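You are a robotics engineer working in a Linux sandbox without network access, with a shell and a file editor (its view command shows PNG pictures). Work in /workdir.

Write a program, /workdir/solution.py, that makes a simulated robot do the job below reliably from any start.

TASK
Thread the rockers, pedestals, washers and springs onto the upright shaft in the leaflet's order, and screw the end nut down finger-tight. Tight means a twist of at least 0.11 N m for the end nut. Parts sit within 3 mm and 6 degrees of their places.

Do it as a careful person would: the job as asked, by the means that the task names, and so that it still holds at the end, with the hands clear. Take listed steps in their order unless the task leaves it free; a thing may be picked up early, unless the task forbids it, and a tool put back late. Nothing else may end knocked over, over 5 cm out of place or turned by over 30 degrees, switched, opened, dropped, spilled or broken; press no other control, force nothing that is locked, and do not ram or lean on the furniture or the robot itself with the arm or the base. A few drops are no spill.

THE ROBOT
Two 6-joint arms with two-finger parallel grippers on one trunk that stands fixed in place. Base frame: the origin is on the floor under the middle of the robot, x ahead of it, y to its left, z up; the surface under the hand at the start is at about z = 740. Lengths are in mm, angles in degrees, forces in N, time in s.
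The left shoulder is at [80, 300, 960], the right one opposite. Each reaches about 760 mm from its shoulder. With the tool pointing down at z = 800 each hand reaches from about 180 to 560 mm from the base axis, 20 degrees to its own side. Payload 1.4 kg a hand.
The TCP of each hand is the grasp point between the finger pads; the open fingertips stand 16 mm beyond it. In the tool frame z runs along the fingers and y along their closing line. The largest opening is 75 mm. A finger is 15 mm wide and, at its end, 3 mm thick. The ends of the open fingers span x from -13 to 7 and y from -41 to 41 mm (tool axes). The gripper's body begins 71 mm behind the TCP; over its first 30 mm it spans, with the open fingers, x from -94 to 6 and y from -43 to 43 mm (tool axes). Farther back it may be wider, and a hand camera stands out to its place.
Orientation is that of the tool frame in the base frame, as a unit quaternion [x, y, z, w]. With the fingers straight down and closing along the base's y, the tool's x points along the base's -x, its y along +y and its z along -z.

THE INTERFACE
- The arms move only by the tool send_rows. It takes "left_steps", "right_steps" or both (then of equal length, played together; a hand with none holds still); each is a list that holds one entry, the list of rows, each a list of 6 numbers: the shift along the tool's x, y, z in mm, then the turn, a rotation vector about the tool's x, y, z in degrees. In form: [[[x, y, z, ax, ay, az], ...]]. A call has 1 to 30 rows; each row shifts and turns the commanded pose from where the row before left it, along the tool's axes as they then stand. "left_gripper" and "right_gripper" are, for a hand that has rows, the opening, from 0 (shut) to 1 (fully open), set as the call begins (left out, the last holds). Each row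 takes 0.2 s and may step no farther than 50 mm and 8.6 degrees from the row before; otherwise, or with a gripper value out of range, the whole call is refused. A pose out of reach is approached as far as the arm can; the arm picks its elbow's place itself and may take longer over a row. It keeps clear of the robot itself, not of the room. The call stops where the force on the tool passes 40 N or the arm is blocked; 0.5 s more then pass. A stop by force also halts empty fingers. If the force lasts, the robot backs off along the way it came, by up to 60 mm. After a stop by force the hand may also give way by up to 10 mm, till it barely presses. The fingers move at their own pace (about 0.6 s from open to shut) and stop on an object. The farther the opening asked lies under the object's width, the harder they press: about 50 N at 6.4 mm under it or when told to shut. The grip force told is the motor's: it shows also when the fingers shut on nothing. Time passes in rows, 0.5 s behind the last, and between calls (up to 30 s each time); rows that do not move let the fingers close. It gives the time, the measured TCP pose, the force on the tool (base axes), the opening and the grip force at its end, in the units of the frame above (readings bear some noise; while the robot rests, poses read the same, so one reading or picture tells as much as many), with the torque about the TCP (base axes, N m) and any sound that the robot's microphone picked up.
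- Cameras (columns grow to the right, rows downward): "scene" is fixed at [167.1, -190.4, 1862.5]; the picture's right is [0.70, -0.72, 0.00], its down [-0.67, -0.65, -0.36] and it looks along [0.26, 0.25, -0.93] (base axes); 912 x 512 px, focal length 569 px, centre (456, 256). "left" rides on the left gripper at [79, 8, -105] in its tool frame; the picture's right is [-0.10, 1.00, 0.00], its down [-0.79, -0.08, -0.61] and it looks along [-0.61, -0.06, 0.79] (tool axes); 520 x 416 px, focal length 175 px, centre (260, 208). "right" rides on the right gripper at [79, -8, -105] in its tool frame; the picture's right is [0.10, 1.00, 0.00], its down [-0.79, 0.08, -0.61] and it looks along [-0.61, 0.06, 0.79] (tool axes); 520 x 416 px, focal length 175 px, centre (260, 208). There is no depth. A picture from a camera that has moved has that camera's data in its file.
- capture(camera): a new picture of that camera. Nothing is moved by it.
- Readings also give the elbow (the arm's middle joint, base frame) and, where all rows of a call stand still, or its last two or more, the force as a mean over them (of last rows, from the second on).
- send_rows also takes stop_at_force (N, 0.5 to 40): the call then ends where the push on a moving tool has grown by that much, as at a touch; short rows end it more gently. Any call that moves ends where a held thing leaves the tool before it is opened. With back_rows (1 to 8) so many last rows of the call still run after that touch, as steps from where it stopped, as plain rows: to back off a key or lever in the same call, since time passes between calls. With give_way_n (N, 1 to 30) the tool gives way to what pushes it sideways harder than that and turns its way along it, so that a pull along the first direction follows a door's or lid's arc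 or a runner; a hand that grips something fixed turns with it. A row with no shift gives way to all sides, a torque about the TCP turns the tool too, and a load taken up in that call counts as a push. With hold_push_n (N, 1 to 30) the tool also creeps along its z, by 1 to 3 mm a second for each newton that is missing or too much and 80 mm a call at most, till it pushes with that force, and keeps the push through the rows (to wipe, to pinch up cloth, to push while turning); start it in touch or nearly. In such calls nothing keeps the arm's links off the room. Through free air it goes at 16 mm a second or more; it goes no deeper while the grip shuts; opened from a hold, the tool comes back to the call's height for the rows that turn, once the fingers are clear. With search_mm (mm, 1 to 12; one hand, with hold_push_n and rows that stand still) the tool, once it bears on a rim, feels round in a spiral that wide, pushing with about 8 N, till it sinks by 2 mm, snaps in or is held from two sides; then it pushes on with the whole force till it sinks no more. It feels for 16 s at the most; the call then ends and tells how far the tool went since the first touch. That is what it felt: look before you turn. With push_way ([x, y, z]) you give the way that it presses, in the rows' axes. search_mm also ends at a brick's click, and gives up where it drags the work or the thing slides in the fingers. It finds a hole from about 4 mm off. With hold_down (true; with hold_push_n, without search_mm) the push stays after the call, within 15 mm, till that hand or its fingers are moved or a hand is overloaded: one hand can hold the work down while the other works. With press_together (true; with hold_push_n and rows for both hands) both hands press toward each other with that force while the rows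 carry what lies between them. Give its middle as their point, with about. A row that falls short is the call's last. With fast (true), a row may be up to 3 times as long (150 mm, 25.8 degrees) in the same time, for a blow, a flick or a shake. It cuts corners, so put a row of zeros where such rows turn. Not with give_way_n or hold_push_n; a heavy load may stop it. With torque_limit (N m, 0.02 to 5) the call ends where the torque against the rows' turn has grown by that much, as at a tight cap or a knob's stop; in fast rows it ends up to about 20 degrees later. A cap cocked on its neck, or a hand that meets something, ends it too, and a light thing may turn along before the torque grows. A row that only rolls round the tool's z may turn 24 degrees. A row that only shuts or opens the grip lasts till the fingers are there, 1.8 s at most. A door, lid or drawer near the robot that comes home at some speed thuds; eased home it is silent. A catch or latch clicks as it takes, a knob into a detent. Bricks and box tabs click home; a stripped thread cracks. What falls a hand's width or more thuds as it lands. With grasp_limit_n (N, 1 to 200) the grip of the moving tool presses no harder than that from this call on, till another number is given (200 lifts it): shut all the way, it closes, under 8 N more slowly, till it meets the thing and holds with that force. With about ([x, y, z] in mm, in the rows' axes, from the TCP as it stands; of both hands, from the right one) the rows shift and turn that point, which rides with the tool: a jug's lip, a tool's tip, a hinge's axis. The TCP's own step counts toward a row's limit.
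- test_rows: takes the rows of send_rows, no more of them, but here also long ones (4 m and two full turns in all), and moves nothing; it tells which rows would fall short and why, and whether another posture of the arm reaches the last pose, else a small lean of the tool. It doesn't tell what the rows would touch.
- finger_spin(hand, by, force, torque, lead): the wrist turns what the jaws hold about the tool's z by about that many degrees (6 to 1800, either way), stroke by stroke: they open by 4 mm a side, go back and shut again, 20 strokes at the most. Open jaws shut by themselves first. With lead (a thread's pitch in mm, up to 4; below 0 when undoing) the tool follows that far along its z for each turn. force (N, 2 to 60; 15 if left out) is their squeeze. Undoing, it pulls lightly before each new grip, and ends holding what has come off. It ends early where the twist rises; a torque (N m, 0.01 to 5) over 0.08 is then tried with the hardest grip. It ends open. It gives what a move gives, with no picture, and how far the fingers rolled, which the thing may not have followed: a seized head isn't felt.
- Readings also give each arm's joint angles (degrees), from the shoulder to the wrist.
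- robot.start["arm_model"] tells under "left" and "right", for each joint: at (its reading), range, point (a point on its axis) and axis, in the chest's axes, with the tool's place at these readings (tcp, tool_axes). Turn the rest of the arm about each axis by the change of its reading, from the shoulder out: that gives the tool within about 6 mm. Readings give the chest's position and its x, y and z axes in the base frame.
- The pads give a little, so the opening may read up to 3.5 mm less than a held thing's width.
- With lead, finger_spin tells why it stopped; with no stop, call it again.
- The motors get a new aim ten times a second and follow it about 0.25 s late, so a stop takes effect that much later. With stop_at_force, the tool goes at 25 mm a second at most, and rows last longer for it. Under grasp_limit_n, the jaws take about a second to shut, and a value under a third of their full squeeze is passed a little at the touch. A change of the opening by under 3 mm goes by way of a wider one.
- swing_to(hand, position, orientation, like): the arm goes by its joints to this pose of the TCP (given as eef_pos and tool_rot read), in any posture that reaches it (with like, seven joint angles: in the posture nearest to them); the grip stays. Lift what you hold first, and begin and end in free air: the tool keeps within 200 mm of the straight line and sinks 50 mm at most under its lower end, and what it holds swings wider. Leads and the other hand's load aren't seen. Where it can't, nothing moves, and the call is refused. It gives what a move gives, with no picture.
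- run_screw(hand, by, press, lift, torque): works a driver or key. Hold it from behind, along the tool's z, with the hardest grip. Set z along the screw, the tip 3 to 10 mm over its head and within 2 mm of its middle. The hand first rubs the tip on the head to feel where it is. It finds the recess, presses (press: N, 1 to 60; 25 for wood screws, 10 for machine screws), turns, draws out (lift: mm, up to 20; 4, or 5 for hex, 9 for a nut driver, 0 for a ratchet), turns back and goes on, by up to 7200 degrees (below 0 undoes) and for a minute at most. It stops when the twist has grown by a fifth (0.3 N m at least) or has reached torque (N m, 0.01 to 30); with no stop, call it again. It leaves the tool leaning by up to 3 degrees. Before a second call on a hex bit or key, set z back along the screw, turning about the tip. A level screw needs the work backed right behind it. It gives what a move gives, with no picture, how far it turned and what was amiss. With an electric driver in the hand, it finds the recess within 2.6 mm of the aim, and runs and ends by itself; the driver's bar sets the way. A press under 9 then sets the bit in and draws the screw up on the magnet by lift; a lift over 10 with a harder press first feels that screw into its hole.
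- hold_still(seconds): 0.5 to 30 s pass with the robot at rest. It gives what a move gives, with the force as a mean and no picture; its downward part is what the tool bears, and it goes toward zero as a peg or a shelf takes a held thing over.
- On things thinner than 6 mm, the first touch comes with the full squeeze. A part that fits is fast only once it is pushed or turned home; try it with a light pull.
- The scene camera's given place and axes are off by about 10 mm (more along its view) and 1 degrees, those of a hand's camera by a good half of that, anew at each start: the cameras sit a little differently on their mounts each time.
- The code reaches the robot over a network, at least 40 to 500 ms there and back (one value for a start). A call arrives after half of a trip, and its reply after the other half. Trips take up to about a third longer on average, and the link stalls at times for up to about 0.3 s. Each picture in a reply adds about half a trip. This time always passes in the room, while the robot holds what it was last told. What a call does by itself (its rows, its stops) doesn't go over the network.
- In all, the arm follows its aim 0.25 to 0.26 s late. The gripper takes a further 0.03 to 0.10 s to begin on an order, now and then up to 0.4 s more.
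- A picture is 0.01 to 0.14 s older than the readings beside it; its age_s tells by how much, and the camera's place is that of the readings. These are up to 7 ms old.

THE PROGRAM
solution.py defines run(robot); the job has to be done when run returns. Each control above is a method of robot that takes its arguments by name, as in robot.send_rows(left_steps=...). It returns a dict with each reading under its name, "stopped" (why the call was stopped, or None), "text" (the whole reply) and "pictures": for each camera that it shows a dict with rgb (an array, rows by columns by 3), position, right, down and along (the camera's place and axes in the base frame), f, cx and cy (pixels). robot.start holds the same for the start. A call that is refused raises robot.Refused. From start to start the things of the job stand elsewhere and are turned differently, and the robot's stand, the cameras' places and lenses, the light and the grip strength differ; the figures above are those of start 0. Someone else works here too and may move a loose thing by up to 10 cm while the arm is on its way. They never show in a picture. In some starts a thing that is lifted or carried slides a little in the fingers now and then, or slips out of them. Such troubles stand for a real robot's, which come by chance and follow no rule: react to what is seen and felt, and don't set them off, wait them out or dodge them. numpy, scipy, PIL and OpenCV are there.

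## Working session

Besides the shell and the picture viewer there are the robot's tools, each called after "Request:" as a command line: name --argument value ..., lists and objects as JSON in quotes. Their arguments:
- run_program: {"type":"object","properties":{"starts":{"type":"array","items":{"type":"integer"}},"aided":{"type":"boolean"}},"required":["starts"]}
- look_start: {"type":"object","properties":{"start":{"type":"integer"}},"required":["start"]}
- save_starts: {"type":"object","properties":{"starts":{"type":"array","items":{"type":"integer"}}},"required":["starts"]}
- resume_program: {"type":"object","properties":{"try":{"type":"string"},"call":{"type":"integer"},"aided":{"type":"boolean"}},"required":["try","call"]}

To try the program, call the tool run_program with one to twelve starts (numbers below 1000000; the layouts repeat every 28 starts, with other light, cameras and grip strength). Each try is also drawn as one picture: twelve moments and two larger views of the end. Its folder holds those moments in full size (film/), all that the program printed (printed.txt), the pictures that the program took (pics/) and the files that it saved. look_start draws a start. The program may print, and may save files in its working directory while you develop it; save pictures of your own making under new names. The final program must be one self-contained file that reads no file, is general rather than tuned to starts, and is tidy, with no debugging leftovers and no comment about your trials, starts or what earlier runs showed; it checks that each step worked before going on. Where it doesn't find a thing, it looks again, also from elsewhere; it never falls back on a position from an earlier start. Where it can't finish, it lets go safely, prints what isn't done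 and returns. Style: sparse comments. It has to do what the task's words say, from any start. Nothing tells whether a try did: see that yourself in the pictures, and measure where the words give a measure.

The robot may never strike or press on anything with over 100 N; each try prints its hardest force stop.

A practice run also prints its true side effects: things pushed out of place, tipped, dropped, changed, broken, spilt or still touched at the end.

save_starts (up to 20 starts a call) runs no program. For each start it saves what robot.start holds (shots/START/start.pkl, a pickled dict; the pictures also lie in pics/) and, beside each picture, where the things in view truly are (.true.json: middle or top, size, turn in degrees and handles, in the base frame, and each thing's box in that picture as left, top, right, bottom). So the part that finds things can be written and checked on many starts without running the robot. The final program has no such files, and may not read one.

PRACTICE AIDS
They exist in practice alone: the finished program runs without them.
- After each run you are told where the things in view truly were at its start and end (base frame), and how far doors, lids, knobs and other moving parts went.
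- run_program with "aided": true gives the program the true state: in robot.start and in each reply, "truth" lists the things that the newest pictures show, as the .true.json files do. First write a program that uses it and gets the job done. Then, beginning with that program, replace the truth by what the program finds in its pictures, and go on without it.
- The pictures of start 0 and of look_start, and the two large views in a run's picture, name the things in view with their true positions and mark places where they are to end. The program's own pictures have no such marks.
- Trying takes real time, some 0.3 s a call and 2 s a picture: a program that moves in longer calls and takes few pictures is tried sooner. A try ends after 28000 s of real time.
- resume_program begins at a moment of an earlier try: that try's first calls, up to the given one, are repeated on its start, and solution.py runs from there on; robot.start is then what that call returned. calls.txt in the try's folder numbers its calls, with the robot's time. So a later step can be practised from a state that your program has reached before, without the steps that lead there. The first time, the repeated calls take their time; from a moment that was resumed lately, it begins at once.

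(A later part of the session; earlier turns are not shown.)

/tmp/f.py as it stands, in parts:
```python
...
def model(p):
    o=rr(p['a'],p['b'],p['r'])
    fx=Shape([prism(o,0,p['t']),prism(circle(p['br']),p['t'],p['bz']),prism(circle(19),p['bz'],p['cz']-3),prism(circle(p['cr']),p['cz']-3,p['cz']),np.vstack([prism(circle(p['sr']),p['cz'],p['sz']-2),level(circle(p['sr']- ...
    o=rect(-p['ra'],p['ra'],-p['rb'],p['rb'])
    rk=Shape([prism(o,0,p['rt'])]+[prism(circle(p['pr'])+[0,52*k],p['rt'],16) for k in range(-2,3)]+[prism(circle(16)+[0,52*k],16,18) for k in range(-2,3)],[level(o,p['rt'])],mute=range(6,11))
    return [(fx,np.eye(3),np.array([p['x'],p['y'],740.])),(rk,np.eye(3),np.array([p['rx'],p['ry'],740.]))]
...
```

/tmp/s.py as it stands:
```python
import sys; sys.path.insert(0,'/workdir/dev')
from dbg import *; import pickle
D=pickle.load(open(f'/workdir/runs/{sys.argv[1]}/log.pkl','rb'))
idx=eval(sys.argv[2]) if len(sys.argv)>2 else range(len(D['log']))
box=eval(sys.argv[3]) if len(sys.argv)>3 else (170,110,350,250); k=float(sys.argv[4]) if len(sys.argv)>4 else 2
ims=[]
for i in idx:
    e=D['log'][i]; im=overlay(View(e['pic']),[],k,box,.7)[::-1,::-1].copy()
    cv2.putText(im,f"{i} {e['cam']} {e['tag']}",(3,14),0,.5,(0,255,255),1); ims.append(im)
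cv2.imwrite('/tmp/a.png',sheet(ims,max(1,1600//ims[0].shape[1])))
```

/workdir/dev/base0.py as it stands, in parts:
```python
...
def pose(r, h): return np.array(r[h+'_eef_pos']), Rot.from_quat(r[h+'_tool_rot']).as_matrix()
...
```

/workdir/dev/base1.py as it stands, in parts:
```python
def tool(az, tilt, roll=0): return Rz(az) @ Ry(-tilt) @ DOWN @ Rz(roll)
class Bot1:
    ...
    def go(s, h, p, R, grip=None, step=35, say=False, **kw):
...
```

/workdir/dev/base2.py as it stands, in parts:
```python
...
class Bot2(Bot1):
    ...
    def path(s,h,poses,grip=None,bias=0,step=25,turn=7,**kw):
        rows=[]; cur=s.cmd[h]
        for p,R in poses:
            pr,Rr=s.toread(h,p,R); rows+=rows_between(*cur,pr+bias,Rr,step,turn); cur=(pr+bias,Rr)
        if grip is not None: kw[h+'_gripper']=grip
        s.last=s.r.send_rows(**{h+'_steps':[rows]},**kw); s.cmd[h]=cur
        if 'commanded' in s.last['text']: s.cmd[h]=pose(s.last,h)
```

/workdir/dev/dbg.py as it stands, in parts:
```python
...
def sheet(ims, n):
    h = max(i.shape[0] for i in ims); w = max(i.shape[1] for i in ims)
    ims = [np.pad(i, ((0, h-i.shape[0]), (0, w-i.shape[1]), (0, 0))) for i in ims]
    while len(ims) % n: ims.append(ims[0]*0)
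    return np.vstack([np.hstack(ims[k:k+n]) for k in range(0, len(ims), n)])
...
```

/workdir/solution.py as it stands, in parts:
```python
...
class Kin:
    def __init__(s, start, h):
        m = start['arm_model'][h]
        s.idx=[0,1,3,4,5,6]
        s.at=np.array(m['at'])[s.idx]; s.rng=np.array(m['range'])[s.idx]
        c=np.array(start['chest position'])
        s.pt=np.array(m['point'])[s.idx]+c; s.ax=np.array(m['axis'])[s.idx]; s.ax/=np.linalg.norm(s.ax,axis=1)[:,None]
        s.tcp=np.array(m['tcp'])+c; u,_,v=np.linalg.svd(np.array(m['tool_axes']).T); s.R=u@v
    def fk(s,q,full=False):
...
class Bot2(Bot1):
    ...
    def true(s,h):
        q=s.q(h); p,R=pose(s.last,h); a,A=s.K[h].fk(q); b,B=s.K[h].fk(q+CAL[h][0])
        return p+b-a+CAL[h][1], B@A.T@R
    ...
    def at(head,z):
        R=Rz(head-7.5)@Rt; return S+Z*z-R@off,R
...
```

```bash
cd /workdir && cut -c1-170 runs/011_start1/printed.txt | awk 'NR<40 || NR%3==1 || /heard/'; python /tmp/s.py 011_start1 "range(len(D['log']))" "(230,170,290,230)" 4.4
```

```text
at right [ 490.  -436.   759.1] lag [-0.7  0.6  2.3] tilt 48.0 F [1.0, -0.7, -1.3] T [0.01, -0.02, -0.01] w 37.9 0.0  
shut right [ 489.5 -435.6  759.2] lag [-0.2  0.2  2.1] tilt 47.9 F [0.6, -0.2, 0.0] T [-0.05, -0.04, 0.01] w 18.1 56.6  
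off [10.6  0.  17. ]
free [   0.3   -0.2 1040.3] hd 45.1 [4.6, 1.7, 2.4] [-0.02, 0.05, 0.07] 18.1 57.3 
free [   1.5  -14.9 1043.3] hd 14.0 [-6.6, -10.1, -7.5] [0.23, -0.06, 0.28] 18.1 57.3 
free [  -2.1   -0.9 1044.6] hd 74.6 [-2.9, -0.1, -2.6] [0.01, 0.01, -0.03] 18.1 56.4 
above [   0.6   -0.8 1032.7] hd 74.8 [0.5, 0.4, 0.0] [-0.02, 0.02, -0.04] 18.1 57.1 
down 1026 [   0.3   -0.2 1022.5] hd 74.8 [3.4, 1.6, 2.8] [0.08, -0.06, 0.01] 18.1 57.6 
down 1018 [  -0.8    1.1 1022.2] hd 74.6 [6.9, 2.1, 5.8] [-0.15, 0.27, 0.08] 17.9 57.1 
0 turn [  -0.     0.9 1021.7] hd 45.2 [1.1, -0.7, 0.7] [0.03, 0.03, 0.05] 17.9 56.8 
0 turn [   0.     0.7 1021.5] hd 15.8 [-2.9, -5.9, -3.6] [0.62, -0.17, 0.51] 17.9 57.1 
   shut [   0.4    0.6 1021.8] hd 74.7 [-2.3, -0.1, -0.1] [0.03, -0.06, -0.01] 18.4 26.8 
1 turn [   0.2    1.6 1021.7] hd 45.4 [-0.7, -1.6, 0.0] [0.03, 0.06, 0.12] 18.4 26.7 
1 turn [   1.     0.9 1021.2] hd 15.7 [-4.9, -8.9, 0.2] [0.38, 0.11, 0.42] 18.4 26.7 
   shut [  -0.4   -0.5 1021.2] hd 74.9 [1.1, 1.1, 0.7] [-0.02, 0.04, 0.03] 18.8 12.5 
2 turn [  -0.7    0.4 1021. ] hd 45.1 [4.0, 2.1, 3.5] [0.0, 0.11, 0.12] 18.8 12.8 
2 turn [  -0.4    0.4 1020.7] hd 15.6 [-3.9, -4.2, -0.3] [0.41, 0.05, 0.35] 18.8 13.0 
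   shut [   0.1   -0.8 1021.6] hd 74.8 [-2.3, -1.2, 0.5] [0.0, -0.1, -0.04] 18.7 6.5 
3 turn [  -0.6    0.2 1021.8] hd 45.5 [7.9, 4.6, 4.2] [-0.04, 0.1, 0.12] 18.7 6.5 
3 turn [  -0.4    0.6 1021.4] hd 15.5 [4.1, 0.7, 0.6] [0.49, 0.21, 0.41] 18.7 6.6 
   shut [  -0.1    0.4 1022.2] hd 74.9 [-1.1, 0.1, -0.1] [-0.02, 0.02, -0.03] 18.2 27.1 
4 turn [   0.2    1.1 1022.1] hd 45.5 [3.5, 2.1, 3.0] [-0.13, 0.08, 0.07] 18.2 26.1 
4 turn [   0.8    0.6 1021.9] hd 15.9 [-5.5, -6.6, 0.1] [0.3, -0.01, 0.33] 18.2 25.6 
   shut [  -0.    -0.9 1021.2] hd 74.6 [-1.0, -0.2, 0.0] [-0.04, 0.0, -0.04] 18.5 12.5 
5 turn [  -0.5    0.5 1020.8] hd 45.3 [3.7, 1.1, 3.2] [-0.07, 0.05, 0.06] 18.6 12.8 
5 turn [  -0.4    0.4 1020.8] hd 15.7 [-1.0, -2.3, 0.9] [0.37, 0.06, 0.31] 18.9 13.6 
   shut [   0.5    0.2 1020.6] hd 74.7 [-1.5, 0.8, -0.2] [0.01, 0.01, -0.02] 18.7 7.2 
6 turn [   0.     1.4 1020.7] hd 45.2 [7.4, 3.7, 4.6] [-0.05, 0.11, 0.12] 18.7 7.0 
6 turn [   0.9    0.8 1020.2] hd 15.6 [-2.8, -2.9, -0.6] [0.24, 0.04, 0.22] 18.7 7.0 
   shut [  -0.2    0.2 1022.1] hd 74.7 [-1.9, 0.0, -0.5] [0.0, -0.04, -0.02] 18.1 26.5 
7 turn [   0.6   -0.3 1021.7] hd 45.2 [-4.0, -3.0, 0.5] [0.04, -0.07, 0.17] 18.1 26.8 
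7 turn [   0.4    0.8 1021.6] hd 15.4 [-5.1, -7.9, -0.8] [0.42, 0.06, 0.43] 18.1 26.7 
   shut [  -0.1   -0.3 1021.2] hd 74.7 [-0.3, 0.1, -0.4] [0.02, -0.04, 0.01] 18.4 13.6 
8 turn [  -0.5    0.7 1021.3] hd 45.1 [6.2, 3.3, 4.0] [-0.08, 0.14, 0.11] 18.4 13.0 
8 turn [  -0.3    0.6 1020.9] hd 15.4 [-1.2, -3.0, 1.7] [0.38, 0.06, 0.38] 18.4 13.1 
   shut [   0.3    0.2 1019.5] hd 74.9 [-0.5, -1.0, 0.0] [0.02, -0.08, 0.01] 18.6 12.1 
9 turn [  -0.     1.  1019.5] hd 45.2 [3.4, 2.0, 2.8] [-0.05, 0.03, 0.07] 18.6 12.2 
9 turn [   0.3    0.9 1019.1] hd 15.4 [-5.8, -8.0, 0.4] [0.23, -0.05, 0.21] 18.6 12.0 
   shut [   0.4   -0.1 1020.8] hd 74.8 [-2.0, -1.0, -0.4] [0.02, -0.06, -0.08] 18.0 27.0 
10 turn [   0.     0.9 1020.9] hd 45.3 [2.6, 1.4, 1.5] [-0.08, 0.05, 0.09] 18.0 26.6 
11 turn [  -0.3    1.  1018.9] hd 44.9 [-0.5, -1.7, 2.3] [0.03, 0.0, 0.12] 18.7 12.7 
12 turn [   0.1    1.1 1019. ] hd 45.2 [-1.7, -2.2, 0.0] [0.09, -0.07, 0.04] 18.6 6.6 
13 turn [   0.2    1.5 1018.2] hd 45.4 [-7.1, -3.9, 0.1] [0.15, -0.15, 0.1] 18.2 26.1 
14 turn [  -0.2    1.2 1018.8] hd 45.4 [3.2, 0.0, 1.8] [-0.04, 0.07, 0.08] 18.4 13.2 
15 turn [  -0.8    0.1 1018.7] hd 45.3 [0.1, -1.5, 0.9] [0.05, -0.12, 0.04] 18.9 6.1 
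16 turn [   0.8    1.9 1019.3] hd 45.5 [-0.2, -0.8, 0.6] [-0.03, 0.06, 0.12] 18.1 26.6 
17 turn [   0.4    1.7 1019.1] hd 45.1 [-1.4, -1.4, -0.5] [0.12, -0.11, 0.1] 18.8 15.4 
18 turn [   0.4    1.7 1018.2] hd 45.2 [-5.3, -4.6, 0.0] [0.04, -0.11, 0.11] 18.6 7.0 
19 turn [   0.2    1.4 1018.1] hd 45.2 [-2.3, -3.1, 0.5] [0.01, 0.03, 0.06] 18.1 26.9 
20 turn [   0.4    1.5 1016.2] hd 45.2 [1.6, -0.6, 0.8] [0.07, -0.07, 0.03] 18.9 13.2 
21 turn [  -0.2    1.4 1018. ] hd 45.3 [3.6, 0.9, 4.9] [-0.03, 0.08, 0.15] 18.7 5.9 
22 turn [  -0.4    1.  1015.4] hd 45.1 [-5.7, -3.3, -0.6] [0.08, -0.09, 0.12] 18.2 26.9 
23 turn [  -0.9    0.9 1016.4] hd 45.1 [4.1, 1.1, 2.0] [-0.02, 0.06, 0.06] 18.5 15.0 
24 turn [   0.3    1.5 1016.4] hd 44.9 [4.5, 1.5, 1.4] [-0.03, 0.04, 0.09] 18.7 6.9 
25 turn [   0.7    1.9 1016. ] hd 45.0 [0.0, -0.3, 0.5] [-0.02, -0.08, 0.09] 18.1 26.6 
26 turn [  -0.2    1.5 1014.8] hd 45.2 [-4.6, -3.1, -1.2] [0.06, -0.09, 0.05] 18.4 13.3 
27 turn [   0.4    1.3 1017.2] hd 45.2 [7.3, 4.1, 4.0] [-0.04, 0.08, 0.06] 18.8 7.3 
28 turn [  -0.9    0.4 1014.9] hd 45.0 [-3.6, -2.5, 0.2] [0.02, 0.04, 0.05] 18.2 26.7 
29 turn [   0.6    2.1 1013.8] hd 44.9 [-3.6, -2.7, 0.3] [0.05, -0.07, 0.12] 18.7 12.9 
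30 turn [  -0.6    1.1 1015.1] hd 45.1 [9.2, 4.7, 3.7] [0.01, 0.18, 0.05] 18.9 7.0 
31 turn [  -0.7    1.1 1013.7] hd 44.8 [4.1, 1.6, 2.2] [-0.02, 0.11, 0.08] 18.2 26.2 
32 turn [  -0.1    1.1 1013. ] hd 45.0 [-4.6, -2.9, 0.2] [0.06, -0.09, 0.01] 18.8 12.4 
33 turn [  -0.8    0.9 1015.9] hd 45.0 [1.3, 0.4, 2.2] [0.02, 0.04, 0.05] 18.5 9.9 
34 turn [   0.2    0.8 1013.4] hd 45.1 [6.7, 3.7, 3.3] [-0.1, 0.07, 0.15] 18.2 26.9 
35 turn [  -0.4    1.3 1012.8] hd 45.1 [-7.1, -4.9, 0.3] [0.14, -0.02, 0.13] 18.6 12.2 
36 turn [   0.3    1.8 1013.4] hd 45.3 [8.5, 4.8, 3.3] [-0.04, 0.14, 0.14] 21.5 11.0 
37 turn [  -0.1    1.1 1013.5] hd 45.8 [3.2, 0.8, 2.3] [0.01, 0.02, 0.24] 20.7 29.2 
38 turn [   1.     2.6 1014.4] hd 45.2 [-1.0, -2.0, 0.1] [0.02, -0.1, 0.13] 21.1 16.8 
39 turn [   0.5    2.3 1014.1] hd 44.8 [6.7, 2.7, 3.3] [-0.04, 0.08, 0.12] 21.4 7.6 
40 turn [  -0.2    1.  1012.5] hd 46.2 [3.3, 0.4, 2.0] [-0.03, 0.23, 0.22] 20.7 28.7 
41 turn [   0.9    2.1 1012.8] hd 46.0 [-1.2, -0.3, -0.3] [0.02, 0.03, 0.21] 21.3 17.9 
42 turn [   0.2    1.5 1012. ] hd 45.8 [-5.6, -4.5, 0.5] [0.02, -0.01, 0.15] 21.7 6.9 
43 turn [   4.1    3.9 1013. ] hd 46.6 [-2.9, -2.0, -0.9] [-0.01, -0.13, 0.22] 20.9 29.5 
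44 turn [  -1.     0.3 1012.9] hd 45.6 [2.1, 0.3, 1.0] [0.01, 0.08, 0.11] 21.0 16.5 
45 turn [  -0.1    0.8 1012.3] hd 45.8 [-4.6, -3.5, 0.4] [0.01, -0.04, 0.1] 21.4 10.5 
46 turn [   3.5    4.4 1014.7] hd 46.9 [4.4, 1.7, 1.1] [-0.02, 0.07, 0.31] 21.0 34.3 
47 turn [   1.3    2.6 1013.4] hd 45.9 [-0.9, -2.2, 0.4] [0.04, 0.04, 0.19] 21.0 18.1 
```

View /tmp/a.png

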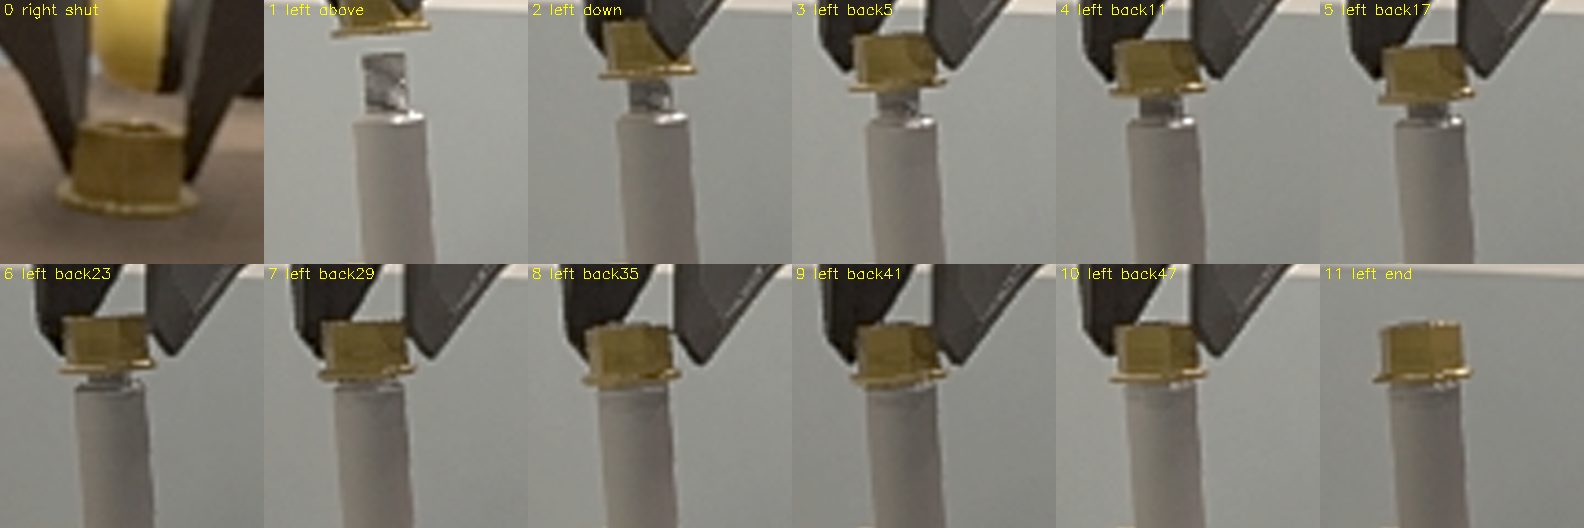

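```bash
cd /workdir
cat > /tmp/run.py <<'E'
def run(robot):
    b=Bot1(robot); rng=np.random.default_rng(0); out=[]
    def err(h): return pose(b.last,h)[0]-b.cmd[h][0]
    def rows(shifts):
        a={}
        for h in H:
            R=b.cmd[h][1]; a[h+'_steps']=[[list(map(float,R.T@d))+[0,0,0] for d in shifts[h]]]; b.cmd[h]=(b.cmd[h][0]+np.sum(shifts[h],0),R)
        b.last=robot.send_rows(**a)
    H=('left','right'); O=np.zeros(3)
    for h,sg in zip(H,(1,-1)): b.go(h,[480,sg*300,900],tool(-sg*20,48))
    for trial in range(30):
        mode=trial%5
        if mode==0: T=np.array([rng.uniform(380,600),rng.uniform(250,380),rng.uniform(830,950)])
        goal={h:T*[1,sg,1] for h,sg in zip(H,(1,-1))}
        d={h:goal[h]+[0,0,50]-b.cmd[h][0] for h in H}
        rows({h:[d[h]/10]*10 for h in H})
        Z=np.array([0,0,-1.]); E={h:[] for h in H}
        def rec():
            for h in H: E[h].append(pose(b.last,h)[0]-goal[h])
        if mode==0:
            rows({h:[Z*25]*2 for h in H}); rec()
            for n in (1,1,3): rows({h:[O]*n for h in H}); rec()
        if mode==1:
            rows({h:[Z*v for v in (20,12,7,4,3,2,1,1)] for h in H}); rec()
            for n in (1,1,3): rows({h:[O]*n for h in H}); rec()
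        if mode==2:
            rows({h:[Z*25]*2+[O]*5 for h in H}); rec()
            for n in range(3): rows({h:[-.5*E[h][-1],O,O] for h in H}); rec()
        if mode==3:
            rows({h:[Z*25]*2+[O]*5 for h in H}); rec()
            for n in range(3): rows({h:[-1.*E[h][-1],O,O] for h in H}); rec()
        if mode==4:
            w=np.array([.5,.5,1]); s=[0,5,-4,3,-2,1,0]
            rows({h:[Z*25]*2+[w*v for v in np.diff(s)]+[O] for h in H}); rec()
            for n in range(3): rows({h:[-.7*E[h][-1]]+[w*v*.5 for v in np.diff(s)] for h in H}); rec()
        out.append((mode,E))
    pickle.dump(out,open('out.pkl','wb'))
E
cat dev/base0.py dev/kin.py dev/base1.py dev/base2.py /tmp/run.py > solution.py
```

```text
(no output)
```

Request:
run_program --starts '[1,2,3]' --aided true

```text
start 1: the program ran to its end; ended at 258 s after 152 calls; force stops 0; side effects: none; picture: runs/012_start1/film.png
truly, at the start (base frame, mm): inlet rocker middle [313.0, 38.0, 749.0], turned -106.0 degrees; plain pedestal middle [625.0, -300.0, 751.0], turned 93.0 degrees; exhaust rocker middle [545.0, 50.0, 749.0], turned 92.0 degrees; thrust washer middle [445.0, -354.0, 757.0], turned -90.0 degrees; spacer spring middle [590.0, -156.0, 752.0], turned -126.0 degrees; thrust washer middle [445.0, -302.0, 757.0], turned -90.0 degrees; inlet rocker middle [357.0, 357.0, 749.0], turned -77.0 degrees; oil-feed pedestal middle [309.0, -309.0, 751.0], turned 119.0 degrees; exhaust rocker middle [425.0, 147.0, 749.0], turned 155.0 degrees; thrust washer middle [445.0, -250.0, 757.0], turned -90.0 degrees; spacer spring middle [296.0, -186.0, 752.0], turned -39.0 degrees; thrust washer middle [445.0, -198.0, 757.0], turned -90.0 degrees; inlet rocker middle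 [575.0, 173.0, 749.0], turned 75.0 degrees; plain pedestal middle [565.0, -80.0, 751.0], turned 18.0 degrees; exhaust rocker middle [443.0, 243.0, 749.0], turned -63.0 degrees; thrust washer middle [445.0, -146.0, 757.0], turned -90.0 degrees
truly, at the end (base frame, mm): inlet rocker middle [313.0, 38.0, 749.0], turned -106.0 degrees; plain pedestal middle [625.0, -300.0, 751.0], turned 93.0 degrees; exhaust rocker middle [545.0, 50.0, 749.0], turned 92.0 degrees; thrust washer middle [445.0, -354.0, 757.0], turned -90.0 degrees; spacer spring middle [590.0, -156.0, 752.0], turned -126.0 degrees; thrust washer middle [445.0, -302.0, 757.0], turned -90.0 degrees; inlet rocker middle [357.0, 357.0, 749.0], turned -77.0 degrees; oil-feed pedestal middle [309.0, -309.0, 751.0], turned 119.0 degrees; exhaust rocker middle [425.0, 147.0, 749.0], turned 155.0 degrees; thrust washer middle [445.0, -250.0, 757.0], turned -90.0 degrees; spacer spring middle [296.0, -186.0, 752.0], turned -39.0 degrees; thrust washer middle [445.0, -198.0, 757.0], turned -90.0 degrees; inlet rocker middle [575.0, 173.0, 749.0], turned 75.0 degrees; plain pedestal middle [565.0, -80.0, 751.0], turned 18.0 degrees; exhaust rocker middle [443.0, 243.0, 749.0], turned -63.0 degrees; thrust washer middle [445.0, -146.0, 757.0], turned -90.0 degrees

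start 2: the program ran to its end; ended at 306 s after 152 calls; force stops 0; side effects: none; picture: runs/012_start2/film.png
truly, at the start (base frame, mm): inlet rocker middle [539.0, 254.0, 749.0], turned -122.0 degrees; plain pedestal middle [292.0, -198.0, 751.0], turned 69.0 degrees; exhaust rocker middle [316.0, 162.0, 749.0], turned -105.0 degrees; thrust washer middle [445.0, -254.0, 757.0], turned -90.0 degrees; spacer spring middle [299.0, -294.0, 752.0], turned 77.0 degrees; thrust washer middle [445.0, -202.0, 757.0], turned -90.0 degrees; inlet rocker middle [556.0, 380.0, 749.0], turned -139.0 degrees; oil-feed pedestal middle [564.0, -113.0, 751.0], turned -44.0 degrees; exhaust rocker middle [388.0, 402.0, 749.0], turned -78.0 degrees; thrust washer middle [445.0, -150.0, 757.0], turned -90.0 degrees; spacer spring middle [316.0, -17.0, 752.0], turned -1.0 degrees; thrust washer middle [445.0, -98.0, 757.0], turned -90.0 degrees; inlet rocker middle [373.0, 521.0, 749.0], turned 124.0 degrees; plain pedestal middle [639.0, 15.0, 751.0], turned -122.0 degrees; exhaust rocker middle [433.0, 242.0, 749.0], turned -48.0 degrees; thrust washer middle [445.0, -46.0, 757.0], turned -90.0 degrees
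truly, at the end (base frame, mm): inlet rocker middle [539.0, 254.0, 749.0], turned -122.0 degrees; plain pedestal middle [292.0, -198.0, 751.0], turned 69.0 degrees; exhaust rocker middle [316.0, 162.0, 749.0], turned -105.0 degrees; thrust washer middle [445.0, -254.0, 757.0], turned -90.0 degrees; spacer spring middle [299.0, -294.0, 752.0], turned 77.0 degrees; thrust washer middle [445.0, -202.0, 757.0], turned -90.0 degrees; inlet rocker middle [556.0, 380.0, 749.0], turned -139.0 degrees; oil-feed pedestal middle [564.0, -113.0, 751.0], turned -44.0 degrees; exhaust rocker middle [388.0, 402.0, 749.0], turned -78.0 degrees; thrust washer middle [445.0, -150.0, 757.0], turned -90.0 degrees; spacer spring middle [316.0, -17.0, 752.0], turned -1.0 degrees; thrust washer middle [445.0, -98.0, 757.0], turned -90.0 degrees; inlet rocker middle [373.0, 521.0, 749.0], turned 124.0 degrees; plain pedestal middle [639.0, 15.0, 751.0], turned -122.0 degrees; exhaust rocker middle [433.0, 242.0, 749.0], turned -48.0 degrees; thrust washer middle [445.0, -46.0, 757.0], turned -90.0 degrees

start 3: the program ran to its end; ended at 255 s after 152 calls; force stops 0; side effects: none; picture: runs/012_start3/film.png
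truly, at the start (base frame, mm): inlet rocker middle [410.0, 5.0, 749.0], turned -139.0 degrees; plain pedestal middle [477.0, -371.0, 751.0], turned -105.0 degrees; exhaust rocker middle [711.0, 156.0, 749.0], turned 88.0 degrees; thrust washer middle [545.0, -354.0, 757.0], turned -90.0 degrees; spacer spring middle [627.0, -275.0, 752.0], turned -40.0 degrees; thrust washer middle [545.0, -302.0, 757.0], turned -90.0 degrees; inlet rocker middle [497.0, 264.0, 749.0], turned -21.0 degrees; oil-feed pedestal middle [728.0, -177.0, 751.0], turned -176.0 degrees; exhaust rocker middle [505.0, 418.0, 749.0], turned 88.0 degrees; thrust washer middle [546.0, -249.0, 757.0], turned -96.0 degrees; spacer spring middle [486.0, 129.0, 752.0], turned -175.0 degrees; thrust washer middle [545.0, -198.0, 757.0], turned -90.0 degrees; inlet rocker middle [396.0, 157.0, 749.0], turned 173.0 degrees; plain pedestal middle [459.0, -102.0, 751.0], turned 116.0 degrees; exhaust rocker middle [627.0, 136.0, 749.0], turned -22.0 degrees; thrust washer middle [545.0, -146.0, 757.0], turned -90.0 degrees
truly, at the end (base frame, mm): inlet rocker middle [410.0, 5.0, 749.0], turned -139.0 degrees; plain pedestal middle [477.0, -371.0, 751.0], turned -105.0 degrees; exhaust rocker middle [711.0, 156.0, 749.0], turned 88.0 degrees; thrust washer middle [545.0, -354.0, 757.0], turned -90.0 degrees; spacer spring middle [627.0, -275.0, 752.0], turned -40.0 degrees; thrust washer middle [545.0, -302.0, 757.0], turned -90.0 degrees; inlet rocker middle [497.0, 264.0, 749.0], turned -21.0 degrees; oil-feed pedestal middle [728.0, -177.0, 751.0], turned -176.0 degrees; exhaust rocker middle [505.0, 418.0, 749.0], turned 88.0 degrees; thrust washer middle [546.0, -249.0, 757.0], turned -96.0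 degrees; spacer spring middle [486.0, 129.0, 752.0], turned -175.0 degrees; thrust washer middle [545.0, -198.0, 757.0], turned -90.0 degrees; inlet rocker middle [396.0, 157.0, 749.0], turned 173.0 degrees; plain pedestal middle [459.0, -102.0, 751.0], turned 116.0 degrees; exhaust rocker middle [627.0, 136.0, 749.0], turned -22.0 degrees; thrust washer middle [545.0, -146.0, 757.0], turned -90.0 degrees
```

```bash
cd /workdir && python - <<'E'
import pickle,numpy as np
np.set_printoptions(precision=1,suppress=True,linewidth=200)
for s in (1,2,3):
    o=pickle.load(open(f'runs/012_start{s}/out.pkl','rb'))
    for m in range(5):
        A=np.array([E[h] for mm,E in o if mm==m for h in E])
        print(s,m,'rms',*np.sqrt((A**2).mean(0)),'meanz',A[:,:,2].mean(0))
    if s==2:
      for m in (0,2): print(np.array([E[h] for mm,E in o if mm==m for h in E]).reshape(12,-1))
E
```

```text
1 0 rms [1.6 2.  1.8] [1.6 1.9 1.8] [1.6 1.9 1.8] [1.6 1.9 1.8] meanz [0.2 0.2 0.1 0.1]
1 1 rms [1.7 1.5 1.7] [1.7 1.5 1.7] [1.7 1.5 1.7] [1.6 1.5 1.7] meanz [-0.  -0.  -0.1 -0.2]
1 2 rms [1.5 1.6 2. ] [1.1 1.2 2.1] [0.8 0.7 2.1] [0.6 0.5 1.6] meanz [-0.9 -1.8 -1.7 -1.3]
1 3 rms [1.4 2.4 2.2] [0.8 0.6 2.8] [1.  0.7 1.7] [0.8 0.6 1.2] meanz [-1.3 -2.1 -1.2 -0.2]
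1 4 rms [1.1 1.6 3.4] [1.  0.8 2.5] [0.7 0.6 1.8] [0.8 0.6 0.9] meanz [-2.9 -1.9 -1.2 -0.3]
2 0 rms [1.4 1.7 1.7] [1.3 1.5 1.7] [1.3 1.5 1.7] [1.3 1.5 1.7] meanz [0.6 0.6 0.6 0.5]
2 1 rms [1.  0.9 1.8] [1.  0.8 1.8] [1.  0.8 1.8] [0.9 0.8 1.8] meanz [ 0.1  0.1  0.1 -0.1]
2 2 rms [1.3 1.  1.9] [0.9 0.6 2.2] [0.5 0.4 2. ] [0.5 0.4 1.9] meanz [-1.2 -1.7 -1.8 -1.6]
2 3 rms [1.6 0.9 1.7] [0.7 0.4 2.5] [1.  0.5 1.7] [0.5 0.4 1. ] meanz [-0.5 -1.8 -1.4 -0.6]
2 4 rms [1.1 1.  3.2] [0.8 0.7 2.1] [0.7 0.7 1.6] [0.9 0.4 1.4] meanz [-2.4 -1.5 -1.1 -0.9]
[[ 2.4  1.5  2.4  2.3  1.5  2.4  2.3  1.5  2.3  2.2  1.4  2.2]
 [ 1.3 -1.   2.7  1.2 -0.5  2.7  1.2 -0.5  2.7  1.2 -0.5  2.6]
 [-1.2  1.8  1.5 -1.3  1.9  1.5 -1.3  1.9  1.5 -1.3  1.9  1.4]
 [ 1.6 -1.1  0.3  1.5 -0.8  0.3  1.5 -0.8  0.2  1.5 -0.8  0.2]
 [ 1.3  1.7 -0.4  1.2  2.  -0.2  1.2  1.9 -0.2  1.2  1.9 -0.3]
 [ 1.5  1.5  0.1  1.5  1.6  0.2  1.5  1.6  0.2  1.4  1.7  0.1]
 [ 0.5  1.5  0.9  0.4  1.8  1.1  0.4  1.8  1.1  0.4  1.8  1. ]
 [ 1.  -2.9 -0.4  1.  -1.3 -0.7  1.  -1.3 -0.8  1.  -1.3 -0.9]
 [ 0.3  2.2  2.3  0.2  2.2  2.4  0.2  2.2  2.4  0.1  2.1  2.3]
 [ 0.2 -0.5  0.6  0.1 -0.5  0.6  0.1 -0.5  0.6  0.1 -0.5  0.5]
 [ 0.4  1.1  1.  -0.   1.4  0.3 -0.   1.3  0.3 -0.   1.3  0.2]
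 [ 2.5  1.6 -3.2  2.4  1.  -3.4  2.3  1.  -3.5  2.3  1.  -3.5]]
[[ 0.3  0.5  0.4  0.7  0.3 -0.   0.6  0.3 -0.1  0.6  0.9 -0.1]
 [ 2.1 -1.  -0.2  1.1 -0.5 -1.1 -0.2 -0.2 -2.3 -0.5  0.1 -2.2]
 [-1.3 -0.   0.1 -0.4  0.1 -1.6 -0.3 -0.3 -1.5  0.3 -0.  -0.7]
 [ 1.2 -0.9 -0.4  1.1 -0.7 -0.3  0.3 -0.4 -1.   0.3 -0.4 -1. ]
 [ 1.2  2.1  0.5 -0.1  0.9 -1.  -0.1  0.6 -1.2  0.1  0.2 -1.1]
 [ 0.9  0.3 -0.1  0.8  0.3 -0.2 -0.3  0.9 -1.9 -0.4  0.3 -1.8]
 [-1.8  1.8 -1.3 -1.4  0.8 -1.4 -0.1  0.  -0.6 -0.1  0.4 -0.6]
 [ 0.9  0.5 -3.1  0.9  0.5 -2.9 -0.1 -0.3 -3.1 -0.6 -0.1 -3.3]
 [-1.1  1.  -1.3 -1.   0.9 -1.6  0.6 -0.1 -1.5  0.7  0.2 -1. ]
 [ 2.4 -0.7 -1.3  1.2 -0.  -2.9  1.1 -0.3 -2.8 -0.1  0.1 -2.8]
 [ 0.3  0.1 -2.2  0.2  0.1 -2.2 -0.9 -0.  -2.8 -1.  -0.3 -2.7]
 [-0.2  0.4 -5.  -1.3  0.4 -5.4  0.6  0.3 -2.5  0.8  0.  -2. ]]
3 0 rms [2.1 1.1 1.7] [1.9 0.9 1.8] [1.9 0.9 1.8] [1.9 0.9 1.8] meanz [0.9 0.9 0.9 0.8]
3 1 rms [2.4 0.7 1.9] [2.4 0.7 1.9] [2.4 0.7 1.9] [2.3 0.7 1.8] meanz [1.3 1.3 1.3 1.2]
3 2 rms [2.2 0.9 1.1] [1.4 0.6 1.7] [1.  0.4 1.4] [0.4 0.4 1.5] meanz [ 0.1 -0.9 -1.  -1.2]
3 3 rms [2.2 0.7 1.4] [1.1 0.4 3.2] [1.  0.3 2.4] [0.7 0.2 1. ] meanz [ 0.1 -2.3 -2.  -0.4]
3 4 rms [1.6 0.8 1.8] [0.7 0.8 2.5] [0.3 0.5 1.2] [0.6 0.6 0.7] meanz [-1.6 -2.  -1.1 -0.3]
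```

```bash
mkdir -p /workdir/src && cd /workdir
cat > src/a_geometry.py <<'E'
"""Stacks the rocker shaft and screws its end nut down. Lengths in mm, angles in degrees."""
from dataclasses import dataclass, field

import cv2
import numpy as np
from scipy.spatial import ConvexHull
from scipy.spatial.transform import Rotation

TABLE = 740.0
UP = np.array([0.0, 0.0, 1.0])


class Trouble(Exception):
    """A step did not work; the caller may look again and retry."""


# ---------------------------------------------------------------- geometry

def norm(v):
    return np.linalg.norm(v, axis=-1)


def unit(v):
    return v / np.maximum(norm(v), 1e-9)[..., None]


def wrap(angle, period=360.0):
    return (angle + period / 2) % period - period / 2


def rotation(vector):
    return Rotation.from_rotvec(vector, degrees=True).as_matrix()


def turn_of(R):
    return Rotation.from_matrix(R).as_rotvec(degrees=True)


def about(axis, angle):
    """Rotation matrices about one axis, for any array of angles."""
    a = np.radians(angle)[..., None, None]
    K = np.cross(np.eye(3), axis)
    return np.eye(3) + np.sin(a) * K + (1 - np.cos(a)) * (K @ K)


def angle_about(axis, a, b):
    return np.degrees(np.arctan2(np.cross(a, b) @ axis, (a * b).sum(-1) - (a @ axis) * (b @ axis)))


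def apply(R, v):
    return (R @ np.asarray(v, float)[..., None])[..., 0]


def yawed(angle):
    return about(UP, angle)


def yaw_of(R):
    return np.degrees(np.arctan2(R[..., 1, 0], R[..., 0, 0]))


def forward(heading):
    return yawed(heading)[..., 0]


def tool(heading, tilt):
    """Fingers leaning forward from straight down by tilt, with their closing line level."""
    return yawed(heading) @ about([0, -1, 0], tilt) @ np.diag([-1.0, 1.0, -1.0])


def heading_of(R):
    return np.degrees(np.arctan2(-R[..., 0, 1], R[..., 1, 1]))


def tilt_of(R):
    return np.degrees(np.arctan2(-R[..., 2, 0], -R[..., 2, 2]))


def grid(*axes):
    return [a.ravel().astype(float) for a in np.meshgrid(*axes, indexing="ij")]


def circle(radius, n=32):
    return radius * forward(np.arange(n) * 360 / n)[:, :2]


def box(x0, x1, y0, y1):
    return np.array([[x0, y0], [x1, y0], [x1, y1], [x0, y1]], float)


def level(outline, z):
    return np.c_[outline, np.full(len(outline), float(z))]


def prism(outline, z0, z1):
    return np.vstack([level(outline, z0), level(outline, z1)])


def rod(x, z, radius, y0, y1, n=12):
    return prism(circle(radius, n) + [x, z], y0, y1)[:, [0, 2, 1]]


class Chain:
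    """Forward and inverse kinematics of one arm, for arrays of poses."""
    JOINTS = [0, 1, 3, 4, 5, 6]

    def __init__(self, model, chest):
        self.at, self.range, point, axis = (
            np.array(model[key], float)[self.JOINTS] for key in ("at", "range", "point", "axis"))
        self.point, self.axis = point + chest, unit(axis)
        self.tcp = np.array(model["tcp"]) + chest
        self.R = Rotation.from_matrix(np.array(model["tool_axes"]).T).as_matrix()
        self.wrist = self.point[5] + self.axis[5] * ((self.point[4] - self.point[5]) @ self.axis[5])

    def frames(self, q):
        """TCP, tool axes, and each joint's point and axis."""
        R, t = np.broadcast_to(np.eye(3), q.shape[:-1] + (3, 3)), np.zeros(3)
        points, axes = [], []
        for i in range(6):
            points.append(R @ self.point[i] + t)
            axes.append(R @ self.axis[i])
            R = R @ about(self.axis[i], q[..., i] - self.at[i])
            t = points[-1] - R @ self.point[i]
        return R @ self.tcp + t, R @ self.R, np.stack(points, -2), np.stack(axes, -2)

    def pose(self, q):
        return self.frames(q)[:2]

    def solve(self, p, R):
        """Joint angles, elbow up; a pose out of reach gives a straight elbow."""
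        P, A, n = self.point, self.axis, self.axis[1]
        R = R @ self.R.T
        wrist = p + R @ (self.wrist - self.tcp) - P[0]
        d1 = angle_about(A[0], self.wrist - P[0], wrist)
        back = about(A[0], -d1)
        R, wrist = back @ R, apply(back, wrist) + P[0]
        along = R @ A[5]
        d5 = (np.degrees(np.arcsin(np.clip(along @ n, -1, 1)) - np.arcsin(A[5] @ n))
              * np.sign(np.cross(A[4], A[5]) @ n))
        bent = about(A[4], d5)
        pitch = angle_about(n, bent @ A[5], along)
        pitched = about(n, pitch)
        d6 = angle_about(A[5], A[4], apply(np.swapaxes(pitched @ bent, -1, -2), R @ A[4]))
        goal = wrist - pitched @ (self.wrist - P[3]) - P[1]
        upper, fore = P[2] - P[1], P[3] - P[2]
        cosine = (norm(goal) ** 2 - upper @ upper - fore @ fore) / (2 * norm(upper) * norm(fore))
        d3 = np.degrees(np.arccos(np.clip(cosine, -1, 1))) - angle_about(n, upper, fore)
        d2 = angle_about(n, upper + about(n, d3) @ fore, goal)
        return self.at + np.stack(np.broadcast_arrays(d1, d2, d3, wrap(pitch - d2 - d3), d5, d6), -1)

    def margin(self, q):
        """Degrees to the nearest joint limit or to a nearly straight elbow."""
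        low = self.range[:, 0] + [0, 0, 22, 0, 4, 0]
        high = self.range[:, 1] - [0, 0, 10, 0, 4, 0]
        return np.minimum(q - low, high - q).min(-1)
E
cat > /tmp/r.py <<'E'
exec(open('/workdir/src/a_geometry.py').read())
import pickle,json,glob
np.set_printoptions(precision=1,suppress=True,linewidth=200)
st=pickle.load(open('/workdir/shots/0/start.pkl','rb'))
K={h:Chain(st['arm_model'][h],np.array(st['chest position'])) for h in('left','right')}
rng=np.random.default_rng(0)
for k in K.values():
    q=k.at+rng.uniform(-40,40,(1000,6)); p,R=k.pose(q); q2=k.solve(p,R); print(np.abs(q2-q).max(0), np.abs(k.pose(q2)[0]-p).max())
    print(k.at[2]-angle_about(k.axis[1],k.point[2]-k.point[1],k.point[3]-k.point[2]))
hd=np.arange(-130,131,5.)
def rngs(k,S,z,th,ahead,m=3):
    q=k.solve(np.r_[S,z]-ahead*forward(hd),tool(hd,th)); ok=k.margin(q)>m
    return '[%4d %4d]'%(hd[ok].min(),hd[ok].max()) if ok.any() else '     --    '
for S in [(470,5),(470,55),(470,155),(520,5),(520,55),(520,105),(570,5),(570,45)]:
  print(S)
  for z,ths in [(1052,(50,54,58,62)),(1032,(46,50,54,65)),(1005,(50,58,66,75)),(965,(50,58,66,75)),(795,(50,58))]:
    print('  z',z,*['%d:%s'%(th,rngs(K['left'],S,z,th,6)) for th in ths])
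print('table reach')
for th in (0,15,30,40,45,50,54,60):
    print(th,*['%d:%s'%(d,rngs(K['left'],(60+d,300),757,th,6)) for d in (220,300,400,500,550,600,650,675,700,720)])
far=[]
for s in range(28):
    j=json.load(open(glob.glob(f'/workdir/shots/{s}/pics/*left*.true.json')[0])); T=j if isinstance(j,list) else j['things']
    T=sum([json.load(open(f)) for f in glob.glob(f'/workdir/shots/{s}/pics/*.true.json')],[]) if isinstance(j,list) else T
    for t in T:
        d=min(np.hypot(t['centre'][0]-60,t['centre'][1]-y) for y in(300,-300))
        if d>640: far.append((int(d),s,t['name'],tuple(t['centre'][:2]),t['yaw']))
for f in sorted(set(far))[::-1]: print(f)
E
python /tmp/r.py
```

```text
[0. 0. 0. 0. 0. 0.] 0.0399127548433853
13.751049099800184
[0. 0. 0. 0. 0. 0.] 0.048786607076635846
13.752535953681061
(470, 5)
  z 1052 50:[ -95   20] 54:[ -95   25] 58:[-100   25] 62:[-100   30]
  z 1032 46:[ -95   25] 50:[ -95   25] 54:[-100   25] 65:[-100   30]
  z 1005 50:[-100   30] 58:[-105   30] 66:[-105   35] 75:[-105   35]
  z 965 50:[-105   35] 58:[-105   35] 66:[-105   35] 75:[-105   35]
  z 795 50:[-120   50] 58:[-120   45]
(470, 55)
  z 1052 50:[ -90   30] 54:[ -95   35] 58:[ -95   35] 62:[ -95   35]
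  z 1032 46:[ -95   30] 50:[ -95   35] 54:[ -95   35] 65:[-100   35]
  z 1005 50:[-100   40] 58:[-100   40] 66:[-100   40] 75:[-100   40]
  z 965 50:[-105   45] 58:[-105   45] 66:[-105   40] 75:[-100   40]
  z 795 50:[-120   60] 58:[-115   55]
(470, 155)
  z 1052 50:[ -85   45] 54:[ -85   45] 58:[ -85   50] 62:[ -85   50]
  z 1032 46:[ -85   50] 50:[ -90   50] 54:[ -90   50] 65:[ -90   50]
  z 1005 50:[ -90   55] 58:[ -90   55] 66:[ -90   50] 75:[ -90   50]
  z 965 50:[-100   60] 58:[ -95   55] 66:[ -95   55] 75:[ -90   50]
  z 795 50:[-110   70] 58:[-105   65]
(520, 5)
  z 1052 50:[ -75   10] 54:[ -80   15] 58:[ -85   20] 62:[ -90   25]
  z 1032 46:[ -75   10] 50:[ -80   15] 54:[ -85   20] 65:[ -95   30]
  z 1005 50:[ -85   20] 58:[ -95   25] 66:[ -95   30] 75:[-100   35]
  z 965 50:[ -95   30] 58:[ -95   30] 66:[-100   35] 75:[-100   35]
  z 795 50:[-105   40] 58:[-105   40]
(520, 55)
  z 1052 50:[ -80   25] 54:[ -85   30] 58:[ -85   30] 62:[ -90   35]
  z 1032 46:[ -80   25] 50:[ -85   30] 54:[ -90   30] 65:[ -95   35]
  z 1005 50:[ -90   35] 58:[ -95   35] 66:[ -95   40] 75:[ -95   40]
  z 965 50:[ -95   40] 58:[-100   40] 66:[-100   40] 75:[-100   40]
  z 795 50:[-110   55] 58:[-110   50]
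(520, 105)
  z 1052 50:[ -80   35] 54:[ -85   40] 58:[ -85   40] 62:[ -85   40]
  z 1032 46:[ -80   35] 50:[ -85   40] 54:[ -85   40] 65:[ -90   45]
  z 1005 50:[ -90   45] 58:[ -90   45] 66:[ -90   45] 75:[ -90   45]
  z 965 50:[ -95   50] 58:[ -95   50] 66:[ -95   50] 75:[ -95   50]
  z 795 50:[-110   65] 58:[-105   60]
(570, 5)
  z 1052 50:[ -55   -5] 54:[ -65    5] 58:[ -70   10] 62:[ -75   15]
  z 1032 46:[ -50  -10] 50:[ -60    0] 54:[ -70   10] 65:[ -80   20]
  z 1005 50:[ -70   10] 58:[ -80   20] 66:[ -85   25] 75:[ -90   30]
  z 965 50:[ -75   15] 58:[ -85   25] 66:[ -90   30] 75:[ -95   35]
  z 795 50:[ -90   30] 58:[ -95   35]
(570, 45)
  z 1052 50:[ -60   10] 54:[ -70   15] 58:[ -75   20] 62:[ -80   25]
  z 1032 46:[ -60    5] 50:[ -65   15] 54:[ -75   20] 65:[ -85   30]
  z 1005 50:[ -75   20] 58:[ -80   30] 66:[ -85   35] 75:[ -90   35]
  z 965 50:[ -80   25] 58:[ -85   35] 66:[ -90   35] 75:[ -95   40]
  z 795 50:[ -95   40] 58:[ -95   40]
table reach
0 220:[-120  120] 300:[-120  120] 400:[-115  115] 500:[-115  115] 550:     --     600:     --     650:     --     675:     --     700:     --     720:     --    
15 220:[-110  110] 300:[-110  110] 400:[-110  110] 500:[-110  110] 550:[ -40   40] 600:     --     650:     --     675:     --     700:     --     720:     --    
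30 220:[ -95   95] 300:[-100  100] 400:[-105  105] 500:[-105  105] 550:[ -70   70] 600:[ -35   35] 650:     --     675:     --     700:     --     720:     --    
40 220:[ -85   85] 300:[ -95   95] 400:[ -95   95] 500:[ -95   95] 550:[ -75   75] 600:[ -55   55] 650:[ -20   20] 675:     --     700:     --     720:     --    
45 220:[ -80   80] 300:[ -90   90] 400:[ -95   95] 500:[ -90   90] 550:[ -75   75] 600:[ -55   55] 650:[ -35   35] 675:[ -10   10] 700:     --     720:     --    
50 220:[ -75   75] 300:[ -85   85] 400:[ -90   90] 500:[ -90   90] 550:[ -75   75] 600:[ -60   60] 650:[ -40   40] 675:[ -25   25] 700:     --     720:     --    
54 220:[ -75   75] 300:[ -80   80] 400:[ -85   85] 500:[ -85   85] 550:[ -75   75] 600:[ -60   60] 650:[ -45   45] 675:[ -35   35] 700:[ -15   15] 720:     --    
60 220:[ -65   65] 300:[ -75   75] 400:[ -80   80] 500:[ -85   85] 550:[ -75   75] 600:[ -65   65] 650:[ -50   50] 675:[ -40   40] 700:[ -25   25] 720:[ -10   10]
(721, 7, 'plain pedestal', (773.0, -188.0), -35.0)
(699, 17, 'oil-feed pedestal', (695.0, 7.0), -107.0)
(693, 0, 'oil-feed pedestal', (742.0, -176.0), -156.0)
(679, 3, 'oil-feed pedestal', (728.0, -177.0), -176.0)
(672, 27, 'plain pedestal', (678.0, -34.0), 95.0)
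(671, 27, 'spacer spring', (725.0, -396.0), 111.0)
(666, 24, 'spacer spring', (722.0, -220.0), 99.0)
(666, 3, 'exhaust rocker', (711.0, 156.0), 88.0)
(665, 22, 'spacer spring', (710.0, -156.0), -109.0)
(664, 22, 'oil-feed pedestal', (672.0, -42.0), -143.0)
(661, 6, 'plain pedestal', (704.0, 149.0), -104.0)
(653, 8, 'oil-feed pedestal', (713.0, -278.0), 171.0)
(652, 13, 'spacer spring', (642.0, -5.0), -164.0)
(650, 27, 'oil-feed pedestal', (694.0, -156.0), 122.0)
(645, 2, 'plain pedestal', (639.0, 15.0), -122.0)
(641, 20, 'inlet rocker', (644.0, -35.0), 87.0)
```

```bash
cd /workdir && cat > /tmp/c.py <<'E'
import sys; sys.path.insert(0,'/workdir/dev')
from dbg import *; import pickle
ims=[]
for s in range(0,24):
    st=pickle.load(open(f'/workdir/shots/{s}/start.pkl','rb'))
    ims.append(st['pictures']['right' if s%2==0 else 'left']['rgb'][:260,:,::-1])
cv2.imwrite('/tmp/a.png',sheet(ims,3))
E
python /tmp/c.py
```

```text
(no output)
```

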